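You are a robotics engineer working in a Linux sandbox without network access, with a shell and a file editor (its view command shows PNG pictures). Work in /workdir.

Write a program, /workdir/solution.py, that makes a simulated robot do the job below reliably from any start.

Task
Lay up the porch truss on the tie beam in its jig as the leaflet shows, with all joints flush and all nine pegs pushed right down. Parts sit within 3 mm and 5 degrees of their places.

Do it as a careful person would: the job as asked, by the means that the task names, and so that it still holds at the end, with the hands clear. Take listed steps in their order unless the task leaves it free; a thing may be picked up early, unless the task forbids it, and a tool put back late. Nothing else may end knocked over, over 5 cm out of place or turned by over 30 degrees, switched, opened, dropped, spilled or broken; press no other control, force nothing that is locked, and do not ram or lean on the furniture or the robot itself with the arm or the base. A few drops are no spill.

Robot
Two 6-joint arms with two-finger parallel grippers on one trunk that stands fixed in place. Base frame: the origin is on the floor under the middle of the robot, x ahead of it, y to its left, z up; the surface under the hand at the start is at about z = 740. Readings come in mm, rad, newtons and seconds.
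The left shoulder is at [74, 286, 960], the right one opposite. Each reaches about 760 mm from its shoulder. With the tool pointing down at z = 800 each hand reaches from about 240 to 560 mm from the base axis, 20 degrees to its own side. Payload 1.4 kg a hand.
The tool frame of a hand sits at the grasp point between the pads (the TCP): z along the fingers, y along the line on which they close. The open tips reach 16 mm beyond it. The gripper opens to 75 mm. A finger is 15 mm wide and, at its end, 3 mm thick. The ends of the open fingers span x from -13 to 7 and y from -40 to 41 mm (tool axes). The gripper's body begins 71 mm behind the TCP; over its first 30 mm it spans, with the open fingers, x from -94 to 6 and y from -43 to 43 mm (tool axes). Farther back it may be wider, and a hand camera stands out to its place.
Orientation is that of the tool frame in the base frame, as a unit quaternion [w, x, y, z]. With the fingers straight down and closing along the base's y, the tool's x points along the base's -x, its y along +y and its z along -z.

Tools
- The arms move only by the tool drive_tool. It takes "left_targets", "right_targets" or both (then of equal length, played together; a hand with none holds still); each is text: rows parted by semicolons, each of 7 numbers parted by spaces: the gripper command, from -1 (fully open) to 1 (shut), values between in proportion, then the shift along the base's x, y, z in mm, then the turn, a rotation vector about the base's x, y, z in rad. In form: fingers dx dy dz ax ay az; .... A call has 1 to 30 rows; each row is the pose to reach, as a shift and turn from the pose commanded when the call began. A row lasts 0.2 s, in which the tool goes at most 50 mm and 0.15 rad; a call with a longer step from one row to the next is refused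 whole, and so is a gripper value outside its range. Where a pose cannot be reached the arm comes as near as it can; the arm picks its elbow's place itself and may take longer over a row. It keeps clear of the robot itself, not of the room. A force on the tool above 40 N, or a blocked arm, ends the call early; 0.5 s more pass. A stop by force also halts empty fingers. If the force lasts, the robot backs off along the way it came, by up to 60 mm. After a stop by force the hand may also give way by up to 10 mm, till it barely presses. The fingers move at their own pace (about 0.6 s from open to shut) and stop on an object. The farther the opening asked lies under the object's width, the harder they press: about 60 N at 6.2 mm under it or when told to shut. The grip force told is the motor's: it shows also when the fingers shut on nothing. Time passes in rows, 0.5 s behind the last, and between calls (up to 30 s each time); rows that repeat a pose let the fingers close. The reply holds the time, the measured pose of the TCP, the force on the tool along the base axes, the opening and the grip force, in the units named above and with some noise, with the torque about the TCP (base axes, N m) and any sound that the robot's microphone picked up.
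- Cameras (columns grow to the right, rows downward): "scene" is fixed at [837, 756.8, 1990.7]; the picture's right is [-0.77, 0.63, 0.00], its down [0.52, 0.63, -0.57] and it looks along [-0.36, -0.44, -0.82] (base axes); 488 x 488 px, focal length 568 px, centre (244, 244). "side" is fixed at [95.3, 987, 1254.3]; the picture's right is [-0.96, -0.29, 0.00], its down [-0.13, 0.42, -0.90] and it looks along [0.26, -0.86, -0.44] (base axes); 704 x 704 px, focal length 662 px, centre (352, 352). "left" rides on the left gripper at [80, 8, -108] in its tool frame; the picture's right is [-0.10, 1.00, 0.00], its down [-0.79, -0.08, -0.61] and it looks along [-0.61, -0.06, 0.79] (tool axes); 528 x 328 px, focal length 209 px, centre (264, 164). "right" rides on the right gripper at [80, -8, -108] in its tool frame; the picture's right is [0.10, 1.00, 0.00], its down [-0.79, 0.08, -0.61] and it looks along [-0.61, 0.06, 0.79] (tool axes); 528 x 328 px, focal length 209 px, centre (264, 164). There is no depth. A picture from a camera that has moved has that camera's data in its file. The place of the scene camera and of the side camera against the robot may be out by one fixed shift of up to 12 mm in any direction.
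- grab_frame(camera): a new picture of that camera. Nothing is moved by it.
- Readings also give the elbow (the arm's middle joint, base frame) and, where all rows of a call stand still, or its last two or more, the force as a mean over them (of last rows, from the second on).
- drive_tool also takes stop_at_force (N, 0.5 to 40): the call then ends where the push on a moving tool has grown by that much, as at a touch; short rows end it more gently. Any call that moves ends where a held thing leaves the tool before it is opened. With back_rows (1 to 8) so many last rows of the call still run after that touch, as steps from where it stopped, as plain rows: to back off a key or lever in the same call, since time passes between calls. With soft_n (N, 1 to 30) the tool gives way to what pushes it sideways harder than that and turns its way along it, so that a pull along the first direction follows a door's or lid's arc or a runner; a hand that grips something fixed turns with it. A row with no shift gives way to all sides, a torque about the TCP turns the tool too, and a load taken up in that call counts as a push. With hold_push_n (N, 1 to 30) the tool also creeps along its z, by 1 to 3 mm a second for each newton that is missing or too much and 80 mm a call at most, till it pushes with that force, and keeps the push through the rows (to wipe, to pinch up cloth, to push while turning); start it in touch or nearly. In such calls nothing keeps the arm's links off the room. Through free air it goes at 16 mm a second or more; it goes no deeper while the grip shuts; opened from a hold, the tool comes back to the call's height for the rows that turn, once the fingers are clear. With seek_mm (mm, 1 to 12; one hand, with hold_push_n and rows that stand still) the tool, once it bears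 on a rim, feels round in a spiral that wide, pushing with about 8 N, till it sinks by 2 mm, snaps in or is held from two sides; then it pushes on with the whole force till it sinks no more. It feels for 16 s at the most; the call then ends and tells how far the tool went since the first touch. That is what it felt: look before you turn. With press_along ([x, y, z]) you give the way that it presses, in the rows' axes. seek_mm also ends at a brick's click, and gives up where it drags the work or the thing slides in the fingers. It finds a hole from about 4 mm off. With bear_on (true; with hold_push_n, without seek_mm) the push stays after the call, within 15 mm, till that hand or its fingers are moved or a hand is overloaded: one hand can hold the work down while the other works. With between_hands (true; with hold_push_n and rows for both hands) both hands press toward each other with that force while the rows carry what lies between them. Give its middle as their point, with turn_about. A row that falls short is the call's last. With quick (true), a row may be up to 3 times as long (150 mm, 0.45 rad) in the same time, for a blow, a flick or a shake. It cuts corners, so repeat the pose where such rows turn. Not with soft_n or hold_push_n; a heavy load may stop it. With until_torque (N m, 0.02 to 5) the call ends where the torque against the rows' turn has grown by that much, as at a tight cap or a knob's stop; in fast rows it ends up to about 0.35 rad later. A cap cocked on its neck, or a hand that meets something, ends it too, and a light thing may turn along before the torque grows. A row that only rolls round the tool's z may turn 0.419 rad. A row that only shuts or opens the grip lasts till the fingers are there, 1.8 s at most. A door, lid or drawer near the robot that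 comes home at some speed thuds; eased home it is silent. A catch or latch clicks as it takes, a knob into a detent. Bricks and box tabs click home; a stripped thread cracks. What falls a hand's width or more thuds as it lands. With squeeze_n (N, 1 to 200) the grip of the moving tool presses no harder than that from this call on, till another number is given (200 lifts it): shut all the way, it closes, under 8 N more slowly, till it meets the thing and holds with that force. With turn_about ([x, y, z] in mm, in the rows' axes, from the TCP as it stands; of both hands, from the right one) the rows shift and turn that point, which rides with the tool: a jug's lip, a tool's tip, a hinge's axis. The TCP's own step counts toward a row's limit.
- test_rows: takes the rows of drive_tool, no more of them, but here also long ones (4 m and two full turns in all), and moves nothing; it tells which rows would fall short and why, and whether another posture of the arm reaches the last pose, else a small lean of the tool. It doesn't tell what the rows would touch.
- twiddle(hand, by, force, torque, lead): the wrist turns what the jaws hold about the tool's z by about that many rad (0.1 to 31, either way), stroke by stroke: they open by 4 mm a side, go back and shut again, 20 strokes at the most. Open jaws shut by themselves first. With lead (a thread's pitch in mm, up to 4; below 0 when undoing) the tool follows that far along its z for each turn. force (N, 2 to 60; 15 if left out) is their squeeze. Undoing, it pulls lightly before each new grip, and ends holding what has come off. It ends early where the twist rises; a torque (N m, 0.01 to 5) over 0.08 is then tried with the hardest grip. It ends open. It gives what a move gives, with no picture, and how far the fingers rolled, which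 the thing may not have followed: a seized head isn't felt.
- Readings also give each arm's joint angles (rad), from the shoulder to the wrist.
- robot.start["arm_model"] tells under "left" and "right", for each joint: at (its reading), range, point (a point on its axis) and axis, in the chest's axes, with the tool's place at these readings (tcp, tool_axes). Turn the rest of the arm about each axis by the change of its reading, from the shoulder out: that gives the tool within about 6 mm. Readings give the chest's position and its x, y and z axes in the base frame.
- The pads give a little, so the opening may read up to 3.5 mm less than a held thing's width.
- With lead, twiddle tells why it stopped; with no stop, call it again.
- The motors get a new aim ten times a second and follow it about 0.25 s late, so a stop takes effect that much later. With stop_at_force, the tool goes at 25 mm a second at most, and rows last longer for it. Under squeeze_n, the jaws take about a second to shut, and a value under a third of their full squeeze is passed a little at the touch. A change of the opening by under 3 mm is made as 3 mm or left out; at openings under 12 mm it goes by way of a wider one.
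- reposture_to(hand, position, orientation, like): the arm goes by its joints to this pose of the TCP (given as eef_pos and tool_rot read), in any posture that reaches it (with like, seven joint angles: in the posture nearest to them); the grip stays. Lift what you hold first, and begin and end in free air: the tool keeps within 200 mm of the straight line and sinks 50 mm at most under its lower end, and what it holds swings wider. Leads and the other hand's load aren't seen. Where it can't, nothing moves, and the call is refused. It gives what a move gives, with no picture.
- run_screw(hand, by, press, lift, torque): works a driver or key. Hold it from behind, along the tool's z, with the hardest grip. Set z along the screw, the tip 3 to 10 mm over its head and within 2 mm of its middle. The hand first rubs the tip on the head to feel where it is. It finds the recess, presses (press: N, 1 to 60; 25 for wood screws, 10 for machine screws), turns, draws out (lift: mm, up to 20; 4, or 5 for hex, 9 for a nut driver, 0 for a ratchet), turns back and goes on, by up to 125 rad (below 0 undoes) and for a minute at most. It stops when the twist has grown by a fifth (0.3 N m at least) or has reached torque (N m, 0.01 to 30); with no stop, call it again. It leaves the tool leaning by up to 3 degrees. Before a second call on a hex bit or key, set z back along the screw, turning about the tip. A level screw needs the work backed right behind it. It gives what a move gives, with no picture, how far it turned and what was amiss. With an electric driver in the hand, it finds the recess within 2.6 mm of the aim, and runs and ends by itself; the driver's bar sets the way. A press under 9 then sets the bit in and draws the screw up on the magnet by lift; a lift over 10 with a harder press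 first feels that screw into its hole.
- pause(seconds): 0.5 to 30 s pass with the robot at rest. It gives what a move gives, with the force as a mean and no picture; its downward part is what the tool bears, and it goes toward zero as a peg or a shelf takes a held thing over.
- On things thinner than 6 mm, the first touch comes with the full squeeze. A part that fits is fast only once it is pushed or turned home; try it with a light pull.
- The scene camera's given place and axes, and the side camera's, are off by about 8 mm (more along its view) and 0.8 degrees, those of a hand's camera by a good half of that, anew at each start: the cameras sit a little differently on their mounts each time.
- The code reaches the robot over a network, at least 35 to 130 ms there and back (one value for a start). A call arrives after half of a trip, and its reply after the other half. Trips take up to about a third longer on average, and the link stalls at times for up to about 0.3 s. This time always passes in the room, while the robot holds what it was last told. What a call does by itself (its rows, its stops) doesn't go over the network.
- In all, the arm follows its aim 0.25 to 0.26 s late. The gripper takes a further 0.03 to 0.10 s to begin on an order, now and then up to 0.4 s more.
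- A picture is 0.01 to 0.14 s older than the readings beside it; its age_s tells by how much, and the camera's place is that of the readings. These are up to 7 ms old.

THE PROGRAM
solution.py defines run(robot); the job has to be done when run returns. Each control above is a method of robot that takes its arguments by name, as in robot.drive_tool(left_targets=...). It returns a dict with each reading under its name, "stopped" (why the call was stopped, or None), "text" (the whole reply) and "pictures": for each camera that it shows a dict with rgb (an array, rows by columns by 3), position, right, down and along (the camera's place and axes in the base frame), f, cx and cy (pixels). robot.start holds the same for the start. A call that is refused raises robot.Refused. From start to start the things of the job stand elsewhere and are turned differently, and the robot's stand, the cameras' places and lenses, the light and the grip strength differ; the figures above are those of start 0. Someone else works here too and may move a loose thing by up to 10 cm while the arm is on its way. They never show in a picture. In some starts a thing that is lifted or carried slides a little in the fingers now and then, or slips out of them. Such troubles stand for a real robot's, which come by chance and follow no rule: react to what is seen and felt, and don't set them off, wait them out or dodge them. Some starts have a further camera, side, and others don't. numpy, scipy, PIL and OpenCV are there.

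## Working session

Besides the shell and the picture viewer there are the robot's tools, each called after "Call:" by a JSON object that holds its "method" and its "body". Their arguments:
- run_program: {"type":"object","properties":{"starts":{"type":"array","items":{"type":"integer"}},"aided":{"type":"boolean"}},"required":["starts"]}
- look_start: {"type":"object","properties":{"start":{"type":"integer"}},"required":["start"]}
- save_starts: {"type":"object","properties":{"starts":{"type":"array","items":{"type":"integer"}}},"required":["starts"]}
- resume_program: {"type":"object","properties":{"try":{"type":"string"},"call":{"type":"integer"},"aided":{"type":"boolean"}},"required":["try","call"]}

Start 0 reads:
time_s: 0.0
left_eef_pos: [271.7, 37.1, 1002.0]
left_tool_rot: [0.003, 0.004, 1.0, 0.0]
left_ft_force: [-0.7, 0.8, -0.6]
left_torque: [0.0, -0.02, 0.02]
left_width: 74.9
left_grip_force: 0.1
left_joint angles: [0.801, 0.374, 0.0, 1.292, 1.473, 1.574, 0.796]
left_elbow: [141.1, 216.1, 1206.0]
right_eef_pos: [221.7, -503.7, 973.3]
right_tool_rot: [-0.002, 0.002, 1.0, -0.004]
right_ft_force: [0.3, -0.1, -0.3]
right_torque: [0.01, 0.0, -0.01]
right_width: 74.9
right_grip_force: 0.1
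right_joint angles: [-0.775, 0.063, 0.0, 1.787, 1.286, 1.58, -0.771]
right_elbow: [86.0, -326.1, 1223.1]
chest position: [-0.1, -0.1, 960.2]
chest axes: [[1.0, -0.0004, 0.0], [0.0004, 1.0, 0.0], [0.0, 0.0, 1.0]]
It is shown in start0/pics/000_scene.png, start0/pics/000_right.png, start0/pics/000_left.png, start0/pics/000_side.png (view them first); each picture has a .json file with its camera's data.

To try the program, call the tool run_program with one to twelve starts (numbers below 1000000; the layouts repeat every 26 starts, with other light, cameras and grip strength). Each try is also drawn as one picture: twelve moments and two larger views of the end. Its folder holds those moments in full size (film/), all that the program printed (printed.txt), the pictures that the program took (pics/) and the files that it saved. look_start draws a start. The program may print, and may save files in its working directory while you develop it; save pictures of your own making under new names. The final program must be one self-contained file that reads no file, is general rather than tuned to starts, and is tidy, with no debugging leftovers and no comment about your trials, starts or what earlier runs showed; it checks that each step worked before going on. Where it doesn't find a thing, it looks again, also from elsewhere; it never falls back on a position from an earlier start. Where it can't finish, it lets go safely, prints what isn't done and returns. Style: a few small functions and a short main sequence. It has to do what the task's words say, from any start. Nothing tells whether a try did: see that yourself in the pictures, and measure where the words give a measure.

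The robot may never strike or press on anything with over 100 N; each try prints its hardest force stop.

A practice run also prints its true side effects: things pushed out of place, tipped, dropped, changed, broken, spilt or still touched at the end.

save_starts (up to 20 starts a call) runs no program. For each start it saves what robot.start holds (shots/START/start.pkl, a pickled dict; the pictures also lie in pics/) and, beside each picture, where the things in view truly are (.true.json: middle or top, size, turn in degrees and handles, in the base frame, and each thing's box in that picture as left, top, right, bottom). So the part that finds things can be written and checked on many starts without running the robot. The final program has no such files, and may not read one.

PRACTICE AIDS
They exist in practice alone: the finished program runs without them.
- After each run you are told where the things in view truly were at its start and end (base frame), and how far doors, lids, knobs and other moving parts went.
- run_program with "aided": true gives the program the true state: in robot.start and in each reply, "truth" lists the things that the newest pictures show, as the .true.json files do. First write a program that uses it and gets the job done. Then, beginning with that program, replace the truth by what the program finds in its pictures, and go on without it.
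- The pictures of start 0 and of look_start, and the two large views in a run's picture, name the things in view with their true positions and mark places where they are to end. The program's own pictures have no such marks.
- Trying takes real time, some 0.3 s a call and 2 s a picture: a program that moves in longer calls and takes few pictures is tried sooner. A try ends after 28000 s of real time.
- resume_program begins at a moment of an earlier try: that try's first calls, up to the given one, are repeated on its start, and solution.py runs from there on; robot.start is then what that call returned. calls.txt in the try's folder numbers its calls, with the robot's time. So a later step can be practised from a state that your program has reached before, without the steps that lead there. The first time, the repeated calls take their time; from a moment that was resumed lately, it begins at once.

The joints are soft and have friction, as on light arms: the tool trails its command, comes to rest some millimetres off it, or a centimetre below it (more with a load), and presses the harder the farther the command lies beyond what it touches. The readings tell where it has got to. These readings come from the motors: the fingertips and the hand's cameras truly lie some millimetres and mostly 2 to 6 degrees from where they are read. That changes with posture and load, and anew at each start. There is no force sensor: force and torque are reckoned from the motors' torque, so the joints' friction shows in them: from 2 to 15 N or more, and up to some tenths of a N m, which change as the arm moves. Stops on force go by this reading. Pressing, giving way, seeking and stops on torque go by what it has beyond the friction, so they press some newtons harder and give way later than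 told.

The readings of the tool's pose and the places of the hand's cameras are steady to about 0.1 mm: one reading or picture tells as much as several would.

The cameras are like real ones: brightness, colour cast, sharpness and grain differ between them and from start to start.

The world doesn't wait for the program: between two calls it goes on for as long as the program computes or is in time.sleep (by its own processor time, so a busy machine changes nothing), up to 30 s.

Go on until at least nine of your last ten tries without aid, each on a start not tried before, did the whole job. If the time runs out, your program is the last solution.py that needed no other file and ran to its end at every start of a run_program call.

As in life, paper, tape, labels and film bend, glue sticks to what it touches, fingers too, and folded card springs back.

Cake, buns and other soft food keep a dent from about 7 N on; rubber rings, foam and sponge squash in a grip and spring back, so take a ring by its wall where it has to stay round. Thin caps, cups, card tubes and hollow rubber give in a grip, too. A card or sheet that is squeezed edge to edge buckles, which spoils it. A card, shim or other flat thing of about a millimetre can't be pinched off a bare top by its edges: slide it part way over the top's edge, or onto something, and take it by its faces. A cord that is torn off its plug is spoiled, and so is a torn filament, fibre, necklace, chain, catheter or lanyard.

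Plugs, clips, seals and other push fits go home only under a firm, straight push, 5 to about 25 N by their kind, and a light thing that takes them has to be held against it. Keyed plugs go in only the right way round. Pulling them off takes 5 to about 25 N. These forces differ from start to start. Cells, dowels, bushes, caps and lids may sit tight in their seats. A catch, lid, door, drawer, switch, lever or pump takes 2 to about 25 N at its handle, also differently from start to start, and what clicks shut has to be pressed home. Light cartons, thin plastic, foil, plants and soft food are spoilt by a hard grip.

```bash
cd /workdir; ls -laR . | head -50; cat start0/pics/*.json; nproc; free -g; python3 -V
```

```text
.:
total 16
drwxr-xr-x  4 agent agent 4096 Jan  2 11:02 .
drwxr-xr-x 22 root  root  4096 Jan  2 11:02 ..
drwxr-xr-x  2 agent agent 4096 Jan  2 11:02 pics
drwxr-xr-x  3 agent agent 4096 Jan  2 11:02 start0

./pics:
total 8
drwxr-xr-x 2 agent agent 4096 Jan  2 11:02 .
drwxr-xr-x 4 agent agent 4096 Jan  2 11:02 ..

./start0:
total 12
drwxr-xr-x 3 agent agent 4096 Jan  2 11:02 .
drwxr-xr-x 4 agent agent 4096 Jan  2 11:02 ..
drwxr-xr-x 2 agent agent 4096 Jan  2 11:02 pics

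./start0/pics:
total 1544
drwxr-xr-x 2 agent agent   4096 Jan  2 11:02 .
drwxr-xr-x 3 agent agent   4096 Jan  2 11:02 ..
-rw-r--r-- 1 agent agent    196 Jan  1  1970 000_left.json
-rw-r--r-- 1 agent agent 244890 Jan  1  1970 000_left.png
-rw-r--r-- 1 agent agent    197 Jan  1  1970 000_right.json
-rw-r--r-- 1 agent agent 242302 Jan  1  1970 000_right.png
-rw-r--r-- 1 agent agent    196 Jan  1  1970 000_scene.json
-rw-r--r-- 1 agent agent 405461 Jan  1  1970 000_scene.png
-rw-r--r-- 1 agent agent    196 Jan  1  1970 000_side.json
-rw-r--r-- 1 agent agent 657068 Jan  1  1970 000_side.png
{"position": [190.6, 44.9, 1109.3], "right": [0.1055, 0.9945, 0.0004], "down": [0.7823, -0.0833, 0.6173], "along": [0.6139, -0.0649, -0.7867], "f": 208.6, "cx": 264.0, "cy": 164.0, "age_s": 0.041}{"position": [141.6, -510.2, 1082.9], "right": [-0.0919, 0.9958, -0.0089], "down": [0.7893, 0.0783, 0.6089], "along": [0.6071, 0.049, -0.7932], "f": 208.6, "cx": 264.0, "cy": 164.0, "age_s": 0.029}{"position": [837.0, 756.8, 1990.7], "right": [-0.7728, 0.6346, 0.0], "down": [0.5202, 0.6335, -0.5727], "along": [-0.3635, -0.4426, -0.8198], "f": 568.2, "cx": 244.0, "cy": 244.0, "age_s": 0.053}{"position": [95.3, 987.0, 1254.3], "right": [-0.9573, -0.2891, 0.0], "down": [-0.1269, 0.4201, -0.8985], "along": [0.2598, -0.8602, -0.4389], "f": 662.0, "cx": 352.0, "cy": 352.0, "age_s": 0.033}2
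               total        used        free      shared  buff/cache   available
Mem:               3           0           3           0           0           3
Swap:              0           0           0
Python 3.13.15
```

View /workdir/start0/pics/000_scene.png

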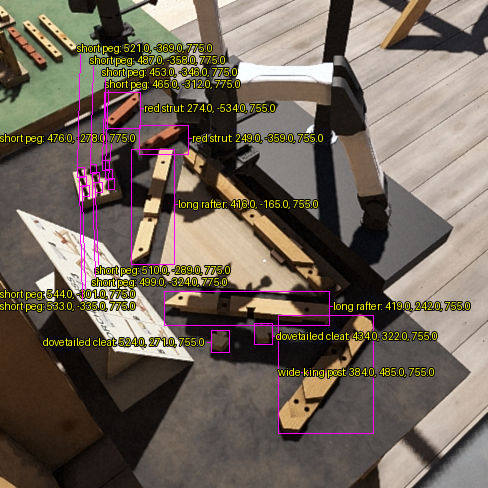

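View /workdir/start0/pics/000_right.png

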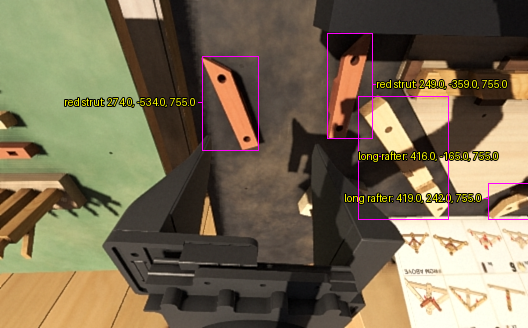

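View /workdir/start0/pics/000_left.png

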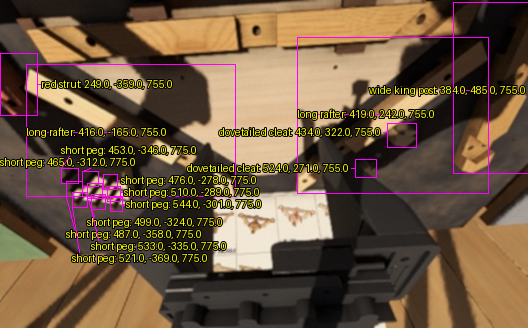

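View /workdir/start0/pics/000_side.png

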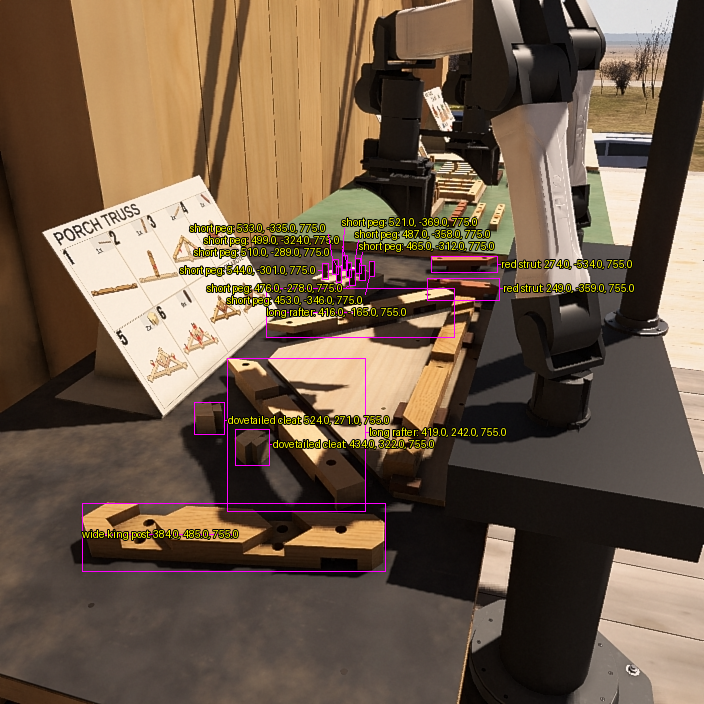

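Call:
{"method": "save_starts", "body": {"starts": [0,1,2,3,4,5,6,7,8,9,10,11,12,13,14,15,16,17,18,19]}}

```text
shots/0: start.pkl, pics/000_scene.true.json, pics/000_right.true.json, pics/000_left.true.json, pics/000_side.true.json
shots/1: start.pkl, pics/000_scene.true.json, pics/000_right.true.json, pics/000_left.true.json, pics/000_side.true.json
shots/2: start.pkl, pics/000_scene.true.json, pics/000_right.true.json, pics/000_left.true.json, pics/000_side.true.json
shots/3: start.pkl, pics/000_scene.true.json, pics/000_right.true.json, pics/000_left.true.json, pics/000_side.true.json
shots/4: start.pkl, pics/000_scene.true.json, pics/000_right.true.json, pics/000_left.true.json, pics/000_side.true.json
shots/5: start.pkl, pics/000_scene.true.json, pics/000_right.true.json, pics/000_left.true.json, pics/000_side.true.json
shots/6: start.pkl, pics/000_scene.true.json, pics/000_right.true.json, pics/000_left.true.json, pics/000_side.true.json
shots/7: start.pkl, pics/000_scene.true.json, pics/000_right.true.json, pics/000_left.true.json, pics/000_side.true.json
shots/8: start.pkl, pics/000_scene.true.json, pics/000_right.true.json, pics/000_left.true.json, pics/000_side.true.json
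shots/9: start.pkl, pics/000_scene.true.json, pics/000_right.true.json, pics/000_left.true.json, pics/000_side.true.json
shots/10: start.pkl, pics/000_scene.true.json, pics/000_right.true.json, pics/000_left.true.json, pics/000_side.true.json
shots/11: start.pkl, pics/000_scene.true.json, pics/000_right.true.json, pics/000_left.true.json, pics/000_side.true.json
shots/12: start.pkl, pics/000_scene.true.json, pics/000_right.true.json, pics/000_left.true.json, pics/000_side.true.json
shots/13: start.pkl, pics/000_scene.true.json, pics/000_right.true.json, pics/000_left.true.json, pics/000_side.true.json
shots/14: start.pkl, pics/000_scene.true.json, pics/000_right.true.json, pics/000_left.true.json, pics/000_side.true.json
shots/15: start.pkl, pics/000_scene.true.json, pics/000_right.true.json, pics/000_left.true.json, pics/000_side.true.json
shots/16: start.pkl, pics/000_scene.true.json, pics/000_right.true.json, pics/000_left.true.json, pics/000_side.true.json
shots/17: start.pkl, pics/000_scene.true.json, pics/000_right.true.json, pics/000_left.true.json, pics/000_side.true.json
shots/18: start.pkl, pics/000_scene.true.json, pics/000_right.true.json, pics/000_left.true.json, pics/000_side.true.json
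shots/19: start.pkl, pics/000_scene.true.json, pics/000_right.true.json, pics/000_left.true.json, pics/000_side.true.json
```

Call:
{"method": "look_start", "body": {"start": 1}}

```text
time_s: 0.0
left_eef_pos: [273.7, 20.2, 993.4]
left_tool_rot: [0.003, 0.002, 1.0, 0.0]
left_ft_force: [-0.7, 0.3, -0.8]
left_torque: [-0.06, 0.0, -0.03]
left_width: 75.0
left_grip_force: 0.1
left_joint angles: [0.829, 0.428, 0.0, 1.25, 1.459, 1.576, 0.824]
left_elbow: [146.9, 204.9, 1199.9]
right_eef_pos: [199.4, -520.2, 972.8]
right_tool_rot: [-0.001, 0.003, 1.0, -0.004]
right_ft_force: [0.2, -0.2, 0.2]
right_torque: [-0.03, -0.01, 0.02]
right_width: 75.0
right_grip_force: 0.1
right_joint angles: [-0.873, 0.051, 0.0, 1.803, 1.283, 1.578, -0.867]
right_elbow: [81.0, -326.1, 1224.0]
chest position: [0.1, -0.1, 959.8]
chest axes: [[1.0, -0.0004, 0.0], [0.0004, 1.0, 0.0], [0.0, 0.0, 1.0]]
pictures: runs/002_start1/pics/000_scene.png, runs/002_start1/pics/000_right.png, runs/002_start1/pics/000_left.png, runs/002_start1/pics/000_side.png
```

```bash
cd /workdir; ls -R shots/0; cat shots/0/pics/000_scene.true.json; echo; python3 -c "
import pickle
d=pickle.load(open('shots/0/start.pkl','rb'))
for k,v in d.items():
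    if k=='pictures':
        for c,p in v.items(): print(c,{a:(b.shape if hasattr(b,'shape') and a=='rgb' else b) for a,b in p.items()})
    else: print(k,':',v)
"; pip list 2>/dev/null
```

```text
shots/0:
pics
start.pkl

shots/0/pics:
000_left.json
000_left.png
000_left.true.json
000_right.json
000_right.png
000_right.true.json
000_scene.json
000_scene.png
000_scene.true.json
000_side.json
000_side.png
000_side.true.json
{"time_s": 0.0, "things": [{"name": "wide king post", "centre": [384.0, 485.0, 755.0], "size": [330.0, 54.0, 30.0], "yaw": 13.0, "tilt": 0, "foot_top_z": [740.0, 770.0], "box": [278, 315, 373, 433]}, {"name": "long rafter", "centre": [419.0, 242.0, 755.0], "size": [396.0, 38.0, 30.0], "yaw": 135.0, "tilt": 0, "foot_top_z": [740.0, 770.0], "box": [164, 291, 329, 325]}, {"name": "long rafter", "centre": [416.0, -165.0, 755.0], "size": [396.0, 38.0, 30.0], "yaw": -135.0, "tilt": 0, "foot_top_z": [740.0, 770.0], "box": [131, 149, 174, 264]}, {"name": "red strut", "centre": [249.0, -359.0, 755.0], "size": [159.0, 30.0, 30.0], "yaw": 2.0, "tilt": 0, "foot_top_z": [740.0, 770.0], "box": [139, 125, 188, 154]}, {"name": "red strut", "centre": [274.0, -534.0, 755.0], "size": [159.0, 30.0, 30.0], "yaw": 18.0, "tilt": 0, "foot_top_z": [740.0, 770.0], "box": [105, 92, 140, 128]}, {"name": "dovetailed cleat", "centre": [434.0, 322.0, 755.0], "size": [42.0, 37.0, 30.0], "yaw": -106.0, "tilt": 0, "foot_top_z": [740.0, 770.0], "box": [254, 323, 272, 344]}, {"name": "dovetailed cleat", "centre": [524.0, 271.0, 755.0], "size": [42.0, 37.0, 30.0], "yaw": -56.0, "tilt": 0, "foot_top_z": [740.0, 770.0], "box": [211, 330, 229, 352]}, {"name": "short peg", "centre": [476.0, -278.0, 775.0], "size": [12.0, 12.0, 55.0], "yaw": -109.0, "tilt": 0, "foot_top_z": [748.0, 803.0], "box":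 [108, 178, 114, 189]}, {"name": "short peg", "centre": [465.0, -312.0, 775.0], "size": [12.0, 12.0, 55.0], "yaw": -109.0, "tilt": 0, "foot_top_z": [748.0, 803.0], "box": [105, 169, 112, 179]}, {"name": "short peg", "centre": [453.0, -346.0, 775.0], "size": [12.0, 12.0, 55.0], "yaw": -109.0, "tilt": 0, "foot_top_z": [748.0, 803.0], "box": [102, 160, 109, 170]}, {"name": "short peg", "centre": [510.0, -289.0, 775.0], "size": [12.0, 12.0, 55.0], "yaw": -109.0, "tilt": 0, "foot_top_z": [748.0, 803.0], "box": [95, 182, 102, 192]}, {"name": "short peg", "centre": [499.0, -324.0, 775.0], "size": [12.0, 12.0, 55.0], "yaw": -109.0, "tilt": 0, "foot_top_z": [748.0, 803.0], "box": [92, 172, 99, 182]}, {"name": "short peg", "centre": [487.0, -358.0, 775.0], "size": [12.0, 12.0, 55.0], "yaw": -109.0, "tilt": 0, "foot_top_z": [748.0, 803.0], "box": [90, 164, 96, 173]}, {"name": "short peg", "centre": [544.0, -301.0, 775.0], "size": [12.0, 12.0, 55.0], "yaw": -109.0, "tilt": 0, "foot_top_z": [748.0, 803.0], "box": [82, 185, 89, 196]}, {"name": "short peg", "centre": [533.0, -335.0, 775.0], "size": [12.0, 12.0, 55.0], "yaw": -109.0, "tilt": 0, "foot_top_z": [748.0, 803.0], "box": [79, 176, 86, 186]}, {"name": "short peg", "centre": [521.0, -369.0, 775.0], "size": [12.0, 12.0, 55.0], "yaw": -109.0, "tilt": 0, "foot_top_z": [748.0, 803.0], "box": [77, 167, 84, 177]}]}
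stopped : None
text : time_s: 0.0
left_eef_pos: [271.7, 37.1, 1002.0]
left_tool_rot: [0.003, 0.004, 1.0, 0.0]
left_ft_force: [-0.7, 0.8, -0.6]
left_torque: [0.0, -0.02, 0.02]
left_width: 74.9
left_grip_force: 0.1
left_joint angles: [0.801, 0.374, 0.0, 1.292, 1.473, 1.574, 0.796]
left_elbow: [141.1, 216.1, 1206.0]
right_eef_pos: [221.7, -503.7, 973.3]
right_tool_rot: [-0.002, 0.002, 1.0, -0.004]
right_ft_force: [0.3, -0.1, -0.3]
right_torque: [0.01, 0.0, -0.01]
right_width: 74.9
right_grip_force: 0.1
right_joint angles: [-0.775, 0.063, 0.0, 1.787, 1.286, 1.58, -0.771]
right_elbow: [86.0, -326.1, 1223.1]
chest position: [-0.1, -0.1, 960.2]
chest axes: [[1.0, -0.0004, 0.0], [0.0004, 1.0, 0.0], [0.0, 0.0, 1.0]]
time_s : 0.0
left_eef_pos : [271.7, 37.1, 1002.0]
left_tool_rot : [0.003, 0.004, 1.0, 0.0]
left_ft_force : [-0.7, 0.8, -0.6]
left_torque : [0.0, -0.02, 0.02]
left_width : 74.9
left_grip_force : 0.1
left_joint angles : [0.801, 0.374, 0.0, 1.292, 1.473, 1.574, 0.796]
left_elbow : [141.1, 216.1, 1206.0]
right_eef_pos : [221.7, -503.7, 973.3]
right_tool_rot : [-0.002, 0.002, 1.0, -0.004]
right_ft_force : [0.3, -0.1, -0.3]
right_torque : [0.01, 0.0, -0.01]
right_width : 74.9
right_grip_force : 0.1
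right_joint angles : [-0.775, 0.063, 0.0, 1.787, 1.286, 1.58, -0.771]
right_elbow : [86.0, -326.1, 1223.1]
chest position : [-0.1, -0.1, 960.2]
chest axes : [[1.0, -0.0004, 0.0], [0.0004, 1.0, 0.0], [0.0, 0.0, 1.0]]
scene {'position': array([ 837. ,  756.8, 1990.7]), 'right': array([-0.7728,  0.6346,  0.    ]), 'down': array([ 0.5202,  0.6335, -0.5727]), 'along': array([-0.3635, -0.4426, -0.8198]), 'f': 568.2, 'cx': 244.0, 'cy': 244.0, 'age_s': 0.053, 'rgb': (488, 488, 3)}
right {'position': array([ 141.6, -510.2, 1082.9]), 'right': array([-0.0919,  0.9958, -0.0089]), 'down': array([0.7893, 0.0783, 0.6089]), 'along': array([ 0.6071,  0.049 , -0.7932]), 'f': 208.6, 'cx': 264.0, 'cy': 164.0, 'age_s': 0.029, 'rgb': (328, 528, 3)}
left {'position': array([ 190.6,   44.9, 1109.3]), 'right': array([1.055e-01, 9.945e-01, 4.000e-04]), 'down': array([ 0.7823, -0.0833,  0.6173]), 'along': array([ 0.6139, -0.0649, -0.7867]), 'f': 208.6, 'cx': 264.0, 'cy': 164.0, 'age_s': 0.041, 'rgb': (328, 528, 3)}
side {'position': array([  95.3,  987. , 1254.3]), 'right': array([-0.9573, -0.2891,  0.    ]), 'down': array([-0.1269,  0.4201, -0.8985]), 'along': array([ 0.2598, -0.8602, -0.4389]), 'f': 662.0, 'cx': 352.0, 'cy': 352.0, 'age_s': 0.033, 'rgb': (704, 704, 3)}
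arm_model : {'left': {'at': [0.80198, 0.37333, 0.0, 1.29119, 1.47271, 1.57481, 0.79552], 'range': [[-2.58309, 3.01942], [-1.53589, 2.05949], [0.0, 0.0], [0.03491, 3.05433], [-1.53589, 1.53589], [0.03491, 3.10669], [-2.05949, 2.05949]], 'point': [[60.0, 300.0, -40.9], [73.9, 285.6, 0.0], [73.9, 285.6, 0.0], [140.8, 216.4, 245.8], [314.3, 37.1, 282.6], [342.1, 8.5, 208.8], [314.8, 36.8, 173.3]], 'axis': [[0.0, 0.0, -1.0], [0.7187, 0.6953, 0.0], [0.0, 0.0, 0.0], [0.7187, 0.6953, 0.0], [0.7187, 0.6953, 0.0], [0.6953, -0.7187, 0.0044], [-0.0059, 0.0003, 1.0]], 'slides': [False, False, False, False, False, False, False], 'tcp': [271.6, 37.1, 42.1], 'tool_axes': [[-1.0, 0.0064, -0.0059], [0.0064, 1.0, -0.0003], [0.0059, -0.0003, -1.0]]}, 'right': {'at': [-0.77528, 0.06301, 0.0, 1.78774, 1.28666, 1.58022, -0.77178], 'range': [[-2.58309, 3.01942], [-1.53589, 2.05949], [0.0, 0.0], [0.03491, 3.05433], [-1.53589, 1.53589], [0.03491, 3.10669], [-2.05949, 2.05949]], 'point': [[60.0, -300.0, -40.9], [74.3, -314.0, 0.0], [74.3, -314.0, 0.0], [86.2, -325.6, 263.5], [266.2, -502.0, 253.4], [294.6, -529.9, 179.6], [266.3, -502.6, 144.1]], 'axis': [[0.0, 0.0, 1.0], [0.7, 0.7142, 0.0], [0.0, 0.0, 0.0], [0.7, 0.7142, 0.0], [0.7, 0.7142, 0.0], [-0.7142, 0.6999, -0.0041], [-0.0036, -0.0096, -0.9999]], 'slides': [False, False, False, False, False, False, False], 'tcp': [221.8, -503.7, 13.3], 'tool_axes': [[-1.0, 0.0036, 0.0036], [0.0036, 0.9999, -0.0096], [-0.0036, -0.0096, -0.9999]]}}
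```

View /workdir/runs/002_start1/pics/000_scene.png

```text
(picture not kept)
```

View /workdir/shots/0/pics/000_side.png

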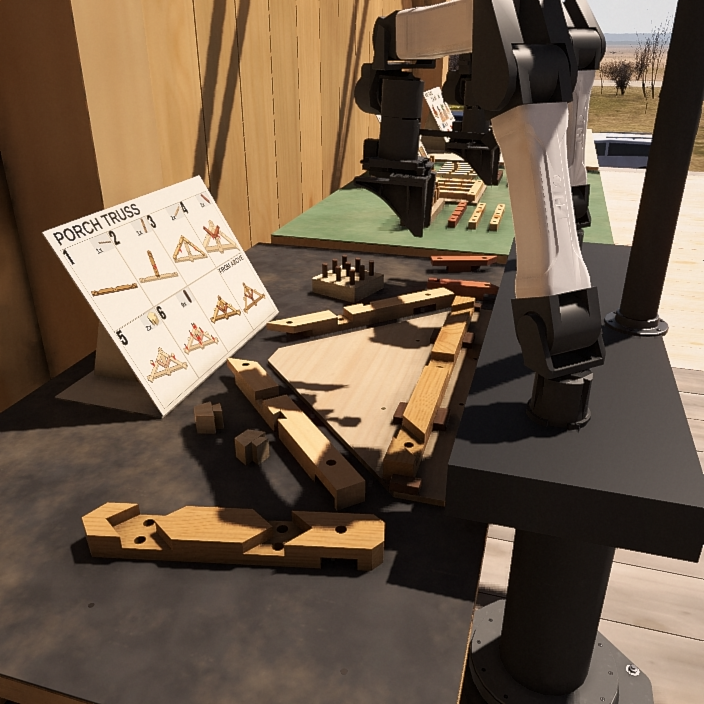

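Call:
{"method": "save_starts", "body": {"starts": [20,21,22,23,24,25,26,27,28,29,30,31,32,33,34,35,36,37,38,39]}}

```text
shots/20: start.pkl, pics/000_scene.true.json, pics/000_right.true.json, pics/000_left.true.json, pics/000_side.true.json
shots/21: start.pkl, pics/000_scene.true.json, pics/000_right.true.json, pics/000_left.true.json, pics/000_side.true.json
shots/22: start.pkl, pics/000_scene.true.json, pics/000_right.true.json, pics/000_left.true.json, pics/000_side.true.json
shots/23: start.pkl, pics/000_scene.true.json, pics/000_right.true.json, pics/000_left.true.json, pics/000_side.true.json
shots/24: start.pkl, pics/000_scene.true.json, pics/000_right.true.json, pics/000_left.true.json, pics/000_side.true.json
shots/25: start.pkl, pics/000_scene.true.json, pics/000_right.true.json, pics/000_left.true.json, pics/000_side.true.json
shots/26: start.pkl, pics/000_scene.true.json, pics/000_right.true.json, pics/000_left.true.json, pics/000_side.true.json
shots/27: start.pkl, pics/000_scene.true.json, pics/000_right.true.json, pics/000_left.true.json, pics/000_side.true.json
shots/28: start.pkl, pics/000_scene.true.json, pics/000_right.true.json, pics/000_left.true.json, pics/000_side.true.json
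shots/29: start.pkl, pics/000_scene.true.json, pics/000_right.true.json, pics/000_left.true.json, pics/000_side.true.json
shots/30: start.pkl, pics/000_scene.true.json, pics/000_right.true.json, pics/000_left.true.json, pics/000_side.true.json
shots/31: start.pkl, pics/000_scene.true.json, pics/000_right.true.json, pics/000_left.true.json, pics/000_side.true.json
shots/32: start.pkl, pics/000_scene.true.json, pics/000_right.true.json, pics/000_left.true.json, pics/000_side.true.json
shots/33: start.pkl, pics/000_scene.true.json, pics/000_right.true.json, pics/000_left.true.json, pics/000_side.true.json
shots/34: start.pkl, pics/000_scene.true.json, pics/000_right.true.json, pics/000_left.true.json, pics/000_side.true.json
shots/35: start.pkl, pics/000_scene.true.json, pics/000_right.true.json, pics/000_left.true.json, pics/000_side.true.json
shots/36: start.pkl, pics/000_scene.true.json, pics/000_right.true.json, pics/000_left.true.json, pics/000_side.true.json
shots/37: start.pkl, pics/000_scene.true.json, pics/000_right.true.json, pics/000_left.true.json, pics/000_side.true.json
shots/38: start.pkl, pics/000_scene.true.json, pics/000_right.true.json, pics/000_left.true.json, pics/000_side.true.json
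shots/39: start.pkl, pics/000_scene.true.json, pics/000_right.true.json, pics/000_left.true.json, pics/000_side.true.json
```

```bash
cd /workdir; mkdir -p v; cat > ov.py <<'E'
import json,glob,pickle,os,numpy as np
from PIL import Image
for s in range(40):
    d=pickle.load(open(f'shots/{s}/start.pkl','rb'))
    T={}
    for f in glob.glob(f'shots/{s}/pics/*.true.json'):
        for t in json.load(open(f))['things']:
            T[(t['name'],tuple(t['centre']))]=t
    print(s,[ (c,p['rgb'].shape[:2],round(p['f'])) for c,p in d['pictures'].items()],d['pictures']['scene']['position'],d['left_eef_pos'],d['right_eef_pos'],d['chest position'],d['arm_model']['left']['point'][0])
    if s<26:
      pegs=[t['centre'] for t in T.values() if 'peg' in t['name']]
      print('    ',' | '.join(f"{t['name'].split()[-1]} {t['centre'][0]:.0f},{t['centre'][1]:.0f},{t['centre'][2]:.0f} y{t['yaw']:.0f}" for k,t in sorted(T.items()) if 'peg' not in t['name']),'pegs',len(pegs),np.mean(pegs,0).round())
E
python3 ov.py
```

```text
0 [('scene', (488, 488), 568), ('right', (328, 528), 209), ('left', (328, 528), 209), ('side', (704, 704), 662)] [ 837.   756.8 1990.7] [271.7, 37.1, 1002.0] [221.7, -503.7, 973.3] [-0.1, -0.1, 960.2] [60.0, 300.0, -40.9]
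     cleat 434,322,755 y-106 | cleat 524,271,755 y-56 | rafter 416,-165,755 y-135 | rafter 419,242,755 y135 | strut 249,-359,755 y2 | strut 274,-534,755 y18 | post 384,485,755 y13 pegs 9 [ 499. -324.  775.]
1 [('scene', (488, 488), 483), ('right', (328, 528), 209), ('left', (328, 528), 209), ('side', (704, 704), 713)] [ 115.8  883.1 1485.2] [273.7, 20.2, 993.4] [199.4, -520.2, 972.8] [0.1, -0.1, 959.8] [60.0, 300.0, -40.9]
     cleat 434,254,755 y-59 | cleat 565,238,755 y-122 | rafter 466,-265,755 y-135 | rafter 466,144,755 y135 | strut 288,-570,755 y-171 | strut 322,-472,755 y15 | post 416,464,755 y-30 pegs 9 [ 563. -393.  775.]
2 [('scene', (488, 488), 441), ('right', (328, 528), 209), ('left', (328, 528), 209), ('side', (704, 704), 720)] [ 108.3  404.2 1734.4] [272.6, -18.4, 973.7] [238.4, -314.6, 972.6] [-0.0, 0.2, 960.0] [60.0, 300.0, -40.9]
     cleat 447,183,755 y-96 | cleat 463,113,755 y-88 | rafter 416,-365,755 y-135 | rafter 423,22,755 y134 | strut 288,-631,755 y105 | strut 426,-631,755 y-109 | post 353,278,755 y8 pegs 9 [ 549. -513.  775.]
3 [('scene', (488, 488), 475), ('right', (328, 528), 209), ('left', (328, 528), 209), ('side', (704, 704), 967)] [ 207.1  689.2 1579.9] [271.8, 34.9, 973.1] [210.7, -507.7, 1013.9] [-0.0, -0.1, 960.1] [60.0, 300.0, -40.9]
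     cleat 446,440,755 y-95 | cleat 578,249,755 y-67 | rafter 460,-296,755 y-131 | rafter 509,144,755 y132 | strut 236,-541,755 y-114 | strut 466,-533,755 y-14 | post 451,363,755 y-1 pegs 9 [ 553. -309.  775.]
4 [('scene', (488, 488), 436), ('right', (328, 528), 209), ('left', (328, 528), 209), ('side', (704, 704), 967)] [ 804.9  471.7 1641.5] [271.8, -22.8, 973.7] [248.8, -306.2, 972.4] [0.1, -0.2, 960.0] [60.0, 300.0, -40.9]
     cleat 468,385,755 y63 | cleat 586,200,755 y-120 | rafter 516,95,755 y135 | rafter 526,-299,755 y-137 | strut 355,-652,755 y56 | strut 519,-581,755 y176 | post 414,294,755 y-1 pegs 9 [ 572. -461.  775.]
5 [('scene', (488, 488), 356), ('right', (328, 528), 209), ('left', (328, 528), 209), ('side', (704, 704), 967)] [ 837.4  629.3 1570.3] [302.5, 139.9, 1012.5] [256.4, -467.7, 971.8] [-0.0, -0.0, 959.9] [60.0, 300.0, -40.9]
     cleat 420,405,755 y-103 | cleat 537,373,755 y-105 | rafter 413,-156,755 y-127 | rafter 431,291,755 y133 | strut 234,-471,755 y165 | strut 553,-405,755 y143 | post 321,524,755 y-172 pegs 9 [ 509. -191.  775.]
6 [('scene', (488, 488), 571), ('right', (328, 528), 209), ('left', (328, 528), 209), ('side', (704, 704), 547)] [  835.8 -1021.5  1831.9] [273.9, -16.0, 973.3] [310.3, -373.8, 972.9] [0.0, 0.0, 960.0] [60.0, 300.0, -40.9]
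     cleat 433,353,755 y171 | cleat 474,227,755 y-82 | rafter 430,-268,755 y-139 | rafter 436,154,755 y140 | strut 229,-461,755 y-11 | strut 378,-571,755 y5 | post 457,433,755 y2 pegs 9 [ 441. -454.  775.]
7 [('scene', (488, 488), 521), ('right', (328, 528), 209), ('left', (328, 528), 209), ('side', (704, 704), 967)] [ 104.1  847.9 1404.1] [273.6, 19.9, 973.0] [217.7, -505.0, 972.9] [0.0, 0.1, 960.0] [60.0, 300.0, -40.9]
     cleat 520,258,755 y-74 | cleat 626,170,755 y-52 | rafter 516,194,755 y135 | rafter 520,-197,755 y-135 | strut 330,-409,755 y-15 | strut 537,-480,755 y179 | post 450,457,755 y-11 pegs 9 [ 581. -319.  775.]
8 [('scene', (488, 488), 421), ('right', (328, 528), 209), ('left', (328, 528), 209), ('side', (704, 704), 954)] [ 818.3 -727.  1648.1] [274.5, -0.9, 973.3] [194.3, -521.9, 973.8] [0.1, -0.1, 960.2] [60.0, 300.0, -40.9]
     cleat 500,282,755 y-80 | cleat 545,180,755 y-62 | rafter 467,-248,755 y-134 | rafter 491,159,755 y123 | strut 328,-532,755 y110 | strut 583,-596,755 y109 | post 395,425,755 y3 pegs 9 [ 517. -356.  775.]
9 [('scene', (488, 488), 406), ('right', (328, 528), 209), ('left', (328, 528), 209), ('side', (704, 704), 663)] [ 375.2  760.  1652.7] [274.2, 7.1, 994.9] [308.5, -326.9, 973.1] [0.0, 0.1, 960.1] [60.0, 300.0, -40.9]
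     cleat 353,210,755 y-84 | cleat 476,232,755 y-101 | rafter 416,-265,755 y-135 | rafter 431,181,755 y125 | strut 273,-538,755 y177 | strut 521,-549,755 y40 | post 357,466,755 y22 pegs 9 [ 525. -344.  775.]
10 [('scene', (488, 488), 472), ('right', (328, 528), 209), ('left', (328, 528), 209), ('side', (704, 704), 967)] [ 203.   839.6 1549. ] [273.0, 24.8, 973.1] [214.1, -510.7, 1031.6] [0.0, 0.1, 959.8] [60.0, 300.0, -40.9]
     cleat 429,344,755 y-66 | cleat 639,226,755 y-62 | rafter 516,-215,755 y-135 | rafter 516,194,755 y135 | strut 454,-526,755 y-116 | strut 601,-493,755 y-7 | post 448,497,755 y15 pegs 9 [ 572. -334.  775.]
11 [('scene', (488, 488), 609), ('right', (328, 528), 209), ('left', (328, 528), 209), ('side', (704, 704), 661)] [-169.5  582.9 2000.5] [271.7, -24.8, 973.8] [307.7, -431.4, 1014.8] [-0.0, 0.0, 960.0] [60.0, 300.0, -40.9]
     cleat 446,167,755 y-25 | cleat 548,209,755 y-82 | rafter 521,-303,755 y-136 | rafter 651,214,755 y-90 | strut 312,-570,755 y58 | strut 514,-616,755 y-175 | post 430,351,755 y-22 pegs 9 [ 514. -476.  775.]
12 [('scene', (488, 488), 670), ('right', (328, 528), 209), ('left', (328, 528), 209), ('side', (704, 704), 967)] [-546.   815.8 2252.3] [271.8, -25.1, 973.6] [324.3, -374.4, 973.1] [-0.0, -0.0, 960.1] [60.0, 300.0, -40.9]
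     cleat 244,484,755 y93 | cleat 472,270,755 y-71 | rafter 421,-258,755 y-133 | rafter 446,119,755 y126 | strut 222,-507,755 y-11 | strut 487,-569,755 y88 | post 415,366,755 y1 pegs 9 [ 463. -378.  775.]
13 [('scene', (488, 488), 670), ('right', (328, 528), 209), ('left', (328, 528), 209), ('side', (704, 704), 754)] [ -492.5 -1024.9  1579. ] [273.8, -8.7, 972.8] [291.5, -398.6, 972.7] [-0.1, -0.0, 959.9] [60.0, 300.0, -40.9]
     cleat 422,204,755 y-84 | cleat 522,103,755 y-66 | rafter 416,-315,755 y-135 | rafter 421,110,755 y136 | strut 329,-533,755 y17 | strut 432,-624,755 y-170 | post 373,335,755 y6 pegs 9 [ 588. -418.  775.]
14 [('scene', (488, 488), 459), ('right', (328, 528), 209), ('left', (328, 528), 209), ('side', (704, 704), 665)] [ 745.  -535.6 1687. ] [267.2, 55.5, 973.5] [239.7, -489.4, 1009.9] [-0.1, 0.0, 960.1] [60.0, 300.0, -40.9]
     cleat 426,569,755 y171 | cleat 495,367,755 y-75 | rafter 466,-165,755 y-135 | rafter 484,230,755 y131 | strut 278,-394,755 y30 | strut 400,-512,755 y-5 | post 408,465,755 y-2 pegs 9 [ 564. -290.  775.]
15 [('scene', (488, 488), 488), ('right', (328, 528), 209), ('left', (328, 528), 209), ('side', (704, 704), 967)] [  532.3 -1078.6  1423.8] [272.4, -22.3, 973.5] [158.5, -542.6, 973.5] [0.2, -0.1, 960.1] [60.0, 300.0, -40.9]
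     cleat 411,172,755 y-104 | cleat 521,118,755 y-113 | rafter 412,53,755 y132 | rafter 416,-365,755 y-135 | strut 234,-576,755 y-1 | strut 264,-674,755 y29 | post 375,278,755 y-8 pegs 9 [ 477. -516.  775.]
16 [('scene', (488, 488), 670), ('right', (328, 528), 209), ('left', (328, 528), 209), ('side', (704, 704), 967)] [-303.7  830.5 2293.5] [270.9, -32.2, 973.7] [159.5, -538.6, 972.5] [-0.0, 0.1, 960.1] [60.0, 300.0, -40.9]
     cleat 533,232,755 y-72 | cleat 603,69,755 y-128 | rafter 474,-292,755 y-135 | rafter 475,58,755 y133 | strut 290,-516,755 y-2 | strut 409,-603,755 y173 | post 433,347,755 y168 pegs 9 [ 513. -471.  775.]
17 [('scene', (488, 488), 406), ('right', (328, 528), 209), ('left', (328, 528), 209), ('side', (704, 704), 967)] [-119.7  370.6 1750.7] [271.8, -23.2, 973.7] [177.8, -532.8, 973.1] [-0.2, 0.1, 960.2] [60.0, 300.0, -40.9]
     cleat 454,212,755 y-93 | cleat 505,272,755 y-91 | rafter 416,-265,755 y-135 | rafter 416,144,755 y135 | strut 238,-505,755 y0 | strut 448,-597,755 y26 | post 351,381,755 y6 pegs 9 [ 495. -385.  775.]
18 [('scene', (488, 488), 396), ('right', (328, 528), 209), ('left', (328, 528), 209), ('side', (704, 704), 704)] [ 865.5  424.5 1764.3] [308.7, 126.8, 996.3] [275.6, -444.9, 973.0] [0.0, -0.1, 959.9] [60.0, 300.0, -40.9]
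     cleat 459,482,755 y-78 | cleat 545,481,755 y-67 | rafter 467,351,755 y134 | rafter 473,-39,755 y-134 | strut 369,-395,755 y109 | strut 619,-317,755 y166 | post 377,590,755 y3 pegs 9 [ 543. -152.  775.]
19 [('scene', (488, 488), 397), ('right', (328, 528), 209), ('left', (328, 528), 209), ('side', (704, 704), 639)] [ -87.1  494.6 1733.9] [272.6, 23.0, 972.9] [178.0, -532.1, 972.6] [0.0, 0.1, 960.0] [60.0, 300.0, -40.9]
     cleat 435,295,755 y-111 | cleat 514,273,755 y-120 | rafter 474,-254,755 y-135 | rafter 477,145,755 y131 | strut 308,-500,755 y-5 | strut 345,-576,755 y-2 | post 443,428,755 y17 pegs 9 [ 478. -450.  775.]
20 [('scene', (488, 488), 404), ('right', (328, 528), 209), ('left', (328, 528), 209), ('side', (704, 704), 667)] [ 780.3  517.6 1649.4] [272.8, 24.1, 973.0] [325.9, -345.5, 973.2] [-0.2, -0.0, 959.8] [60.0, 300.0, -40.9]
     cleat 407,303,755 y-112 | cleat 528,186,755 y-64 | rafter 485,125,755 y134 | rafter 488,-239,755 y-131 | strut 343,-515,755 y-6 | strut 392,-578,755 y-176 | post 388,406,755 y169 pegs 9 [ 545. -382.  775.]
21 [('scene', (488, 488), 446), ('right', (328, 528), 209), ('left', (328, 528), 209), ('side', (704, 704), 811)] [ 796.1 -748.1 1696.6] [274.4, 3.1, 973.3] [190.4, -523.7, 973.5] [0.1, 0.1, 960.1] [60.0, 300.0, -40.9]
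     cleat 407,326,755 y-107 | cleat 529,271,755 y-88 | rafter 466,-265,755 y-135 | rafter 481,132,755 y132 | strut 263,-580,755 y33 | strut 381,-526,755 y-84 | post 542,429,755 y10 pegs 9 [ 509. -409.  775.]
22 [('scene', (488, 488), 499), ('right', (328, 528), 209), ('left', (328, 528), 209), ('side', (704, 704), 967)] [   3.5 -975.1 1412.4] [272.0, 2.2, 973.7] [245.9, -309.4, 972.6] [0.0, -0.0, 960.1] [60.0, 300.0, -40.9]
     cleat 419,383,755 y-18 | cleat 566,-54,755 y95 | rafter 416,-315,755 y-135 | rafter 581,136,755 y174 | strut 270,-518,755 y9 | strut 325,-655,755 y-32 | post 383,271,755 y-10 pegs 9 [ 511. -436.  775.]
23 [('scene', (488, 488), 453), ('right', (328, 528), 209), ('left', (328, 528), 209), ('side', (704, 704), 967)] [  35.6  495.4 1677.3] [271.6, -27.0, 973.8] [157.4, -543.3, 971.8] [0.0, -0.1, 960.0] [60.0, 300.0, -40.9]
     cleat 429,142,755 y-76 | cleat 530,63,755 y-121 | rafter 416,-365,755 y-135 | rafter 438,31,755 y127 | strut 217,-658,755 y130 | strut 419,-678,755 y24 | post 475,271,755 y3 pegs 9 [ 428. -502.  775.]
24 [('scene', (488, 488), 670), ('right', (328, 528), 209), ('left', (328, 528), 209), ('side', (704, 704), 658)] [  298.  -1357.6  1648.8] [267.6, -54.3, 973.8] [158.3, -538.5, 973.2] [0.1, -0.0, 960.1] [60.0, 300.0, -40.9]
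     cleat 458,185,755 y-98 | cleat 553,166,755 y-78 | rafter 487,66,755 y138 | rafter 493,-345,755 y-138 | strut 335,-591,755 y-34 | strut 527,-703,755 y11 | post 359,279,755 y-6 pegs 9 [ 500. -546.  775.]
25 [('scene', (488, 488), 434), ('right', (328, 528), 209), ('left', (328, 528), 209), ('side', (704, 704), 967)] [-132.8  540.  1746.5] [272.3, 10.2, 973.5] [326.0, -380.7, 973.1] [-0.0, 0.1, 960.1] [60.0, 300.0, -40.9]
     cleat 460,285,755 y-75 | cleat 543,230,755 y-60 | rafter 464,159,755 y131 | rafter 475,-246,755 y-132 | strut 312,-583,755 y-15 | strut 326,-503,755 y5 | post 485,444,755 y29 pegs 9 [ 493. -409.  775.]
26 [('scene', (488, 488), 431), ('right', (328, 528), 209), ('left', (328, 528), 209), ('side', (704, 704), 967)] [ 887.3 -722.6 1461.3] [271.3, 40.8, 972.8] [221.5, -503.6, 973.3] [-0.0, -0.3, 960.0] [60.0, 300.0, -40.9]
27 [('scene', (488, 488), 483), ('right', (328, 528), 209), ('left', (328, 528), 209), ('side', (704, 704), 943)] [ 148.1  799.8 1612. ] [269.5, 47.7, 973.0] [199.1, -519.2, 972.8] [0.1, -0.1, 959.9] [60.0, 300.0, -40.9]
28 [('scene', (488, 488), 670), ('right', (328, 528), 209), ('left', (328, 528), 209), ('side', (704, 704), 967)] [ -212.  -1335.   2180.2] [272.5, -10.7, 973.5] [158.4, -539.3, 972.7] [0.0, -0.1, 960.0] [60.0, 300.0, -40.9]
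29 [('scene', (488, 488), 472), ('right', (328, 528), 209), ('left', (328, 528), 209), ('side', (704, 704), 967)] [ 162.5  775.9 1447.4] [266.1, 59.4, 973.3] [211.5, -512.0, 1007.4] [-0.1, 0.0, 959.9] [60.0, 300.0, -40.9]
30 [('scene', (488, 488), 506), ('right', (328, 528), 209), ('left', (328, 528), 209), ('side', (704, 704), 967)] [ 159.4  694.  1458.9] [274.0, 0.5, 973.3] [173.0, -533.9, 972.5] [-0.0, 0.0, 960.0] [60.0, 300.0, -40.9]
31 [('scene', (488, 488), 509), ('right', (328, 528), 209), ('left', (328, 528), 209), ('side', (704, 704), 967)] [ 152.7  915.5 1425.6] [319.1, 100.4, 973.1] [257.0, -468.8, 971.9] [-0.1, 0.1, 960.0] [60.0, 300.0, -40.9]
32 [('scene', (488, 488), 670), ('right', (328, 528), 209), ('left', (328, 528), 209), ('side', (704, 704), 967)] [   22.3 -1221.   1701.1] [274.6, -3.0, 973.0] [168.0, -536.9, 972.4] [0.1, 0.2, 960.0] [60.0, 300.0, -40.9]
33 [('scene', (488, 488), 670), ('right', (328, 528), 209), ('left', (328, 528), 209), ('side', (704, 704), 967)] [  32.5 1135.7 1592.7] [266.6, 55.4, 973.6] [218.9, -508.5, 1006.5] [-0.1, -0.0, 960.0] [60.0, 300.0, -40.9]
34 [('scene', (488, 488), 670), ('right', (328, 528), 209), ('left', (328, 528), 209), ('side', (704, 704), 637)] [ -680.1 -1308.1  1816.7] [274.1, 18.7, 973.4] [313.8, -294.9, 1032.6] [-0.1, 0.0, 959.8] [60.0, 300.0, -40.9]
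35 [('scene', (488, 488), 402), ('right', (328, 528), 209), ('left', (328, 528), 209), ('side', (704, 704), 618)] [ 498.5 -742.4 1707.1] [274.0, 14.4, 973.0] [200.4, -519.1, 1018.3] [0.0, -0.0, 959.9] [60.0, 300.0, -40.9]
36 [('scene', (488, 488), 589), ('right', (328, 528), 209), ('left', (328, 528), 209), ('side', (704, 704), 967)] [  22.2  752.5 2070.4] [265.7, 60.7, 973.1] [214.0, -509.0, 973.5] [-0.0, 0.0, 960.0] [60.0, 300.0, -40.9]
37 [('scene', (488, 488), 434), ('right', (328, 528), 209), ('left', (328, 528), 209), ('side', (704, 704), 606)] [ 983.2  556.2 1472.1] [273.6, 1.4, 973.1] [162.8, -540.9, 972.3] [-0.0, -0.0, 959.9] [60.0, 300.0, -40.9]
38 [('scene', (488, 488), 401), ('right', (328, 528), 209), ('left', (328, 528), 209), ('side', (704, 704), 680)] [ 839.8 -768.1 1508.6] [273.1, -17.6, 973.4] [183.1, -528.2, 1033.4] [0.0, -0.1, 960.0] [60.0, 300.0, -40.9]
39 [('scene', (488, 488), 465), ('right', (328, 528), 209), ('left', (328, 528), 209), ('side', (704, 704), 650)] [   2.1  356.2 1760.8] [274.1, 7.5, 973.3] [281.9, -276.1, 972.9] [0.0, 0.1, 959.9] [60.0, 300.0, -40.9]
```

```bash
cd /workdir; cat > sheet.py <<'E'
import sys
from PIL import Image,ImageDraw
def sheet(files,out,cols,w=None,labels=None):
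    ims=[Image.open(f).convert('RGB') if isinstance(f,str) else f for f in files]
    if w: ims=[i.resize((w,int(i.height*w/i.width)),Image.LANCZOS) for i in ims]
    W=max(i.width for i in ims);H=max(i.height for i in ims)
    S=Image.new('RGB',(W*cols,H*((len(ims)+cols-1)//cols)))
    for k,i in enumerate(ims):
        S.paste(i,(k%cols*W,k//cols*H))
        if labels: ImageDraw.Draw(S).text((k%cols*W+3,k//cols*H+3),str(labels[k]),fill=(255,255,0))
    S.save(out)
E
python3 -c "
from sheet import *
sheet([f'shots/{s}/pics/000_scene.png' for s in range(12)],'v/a.png',4,labels=range(12))
sheet([f'shots/{s}/pics/000_side.png' for s in range(2,8)],'v/b.png',3,labels=range(2,8))
sheet([f'shots/{s}/pics/000_left.png' for s in range(12)],'v/c.png',3,labels=range(12))
"
```

```text
(no output)
```

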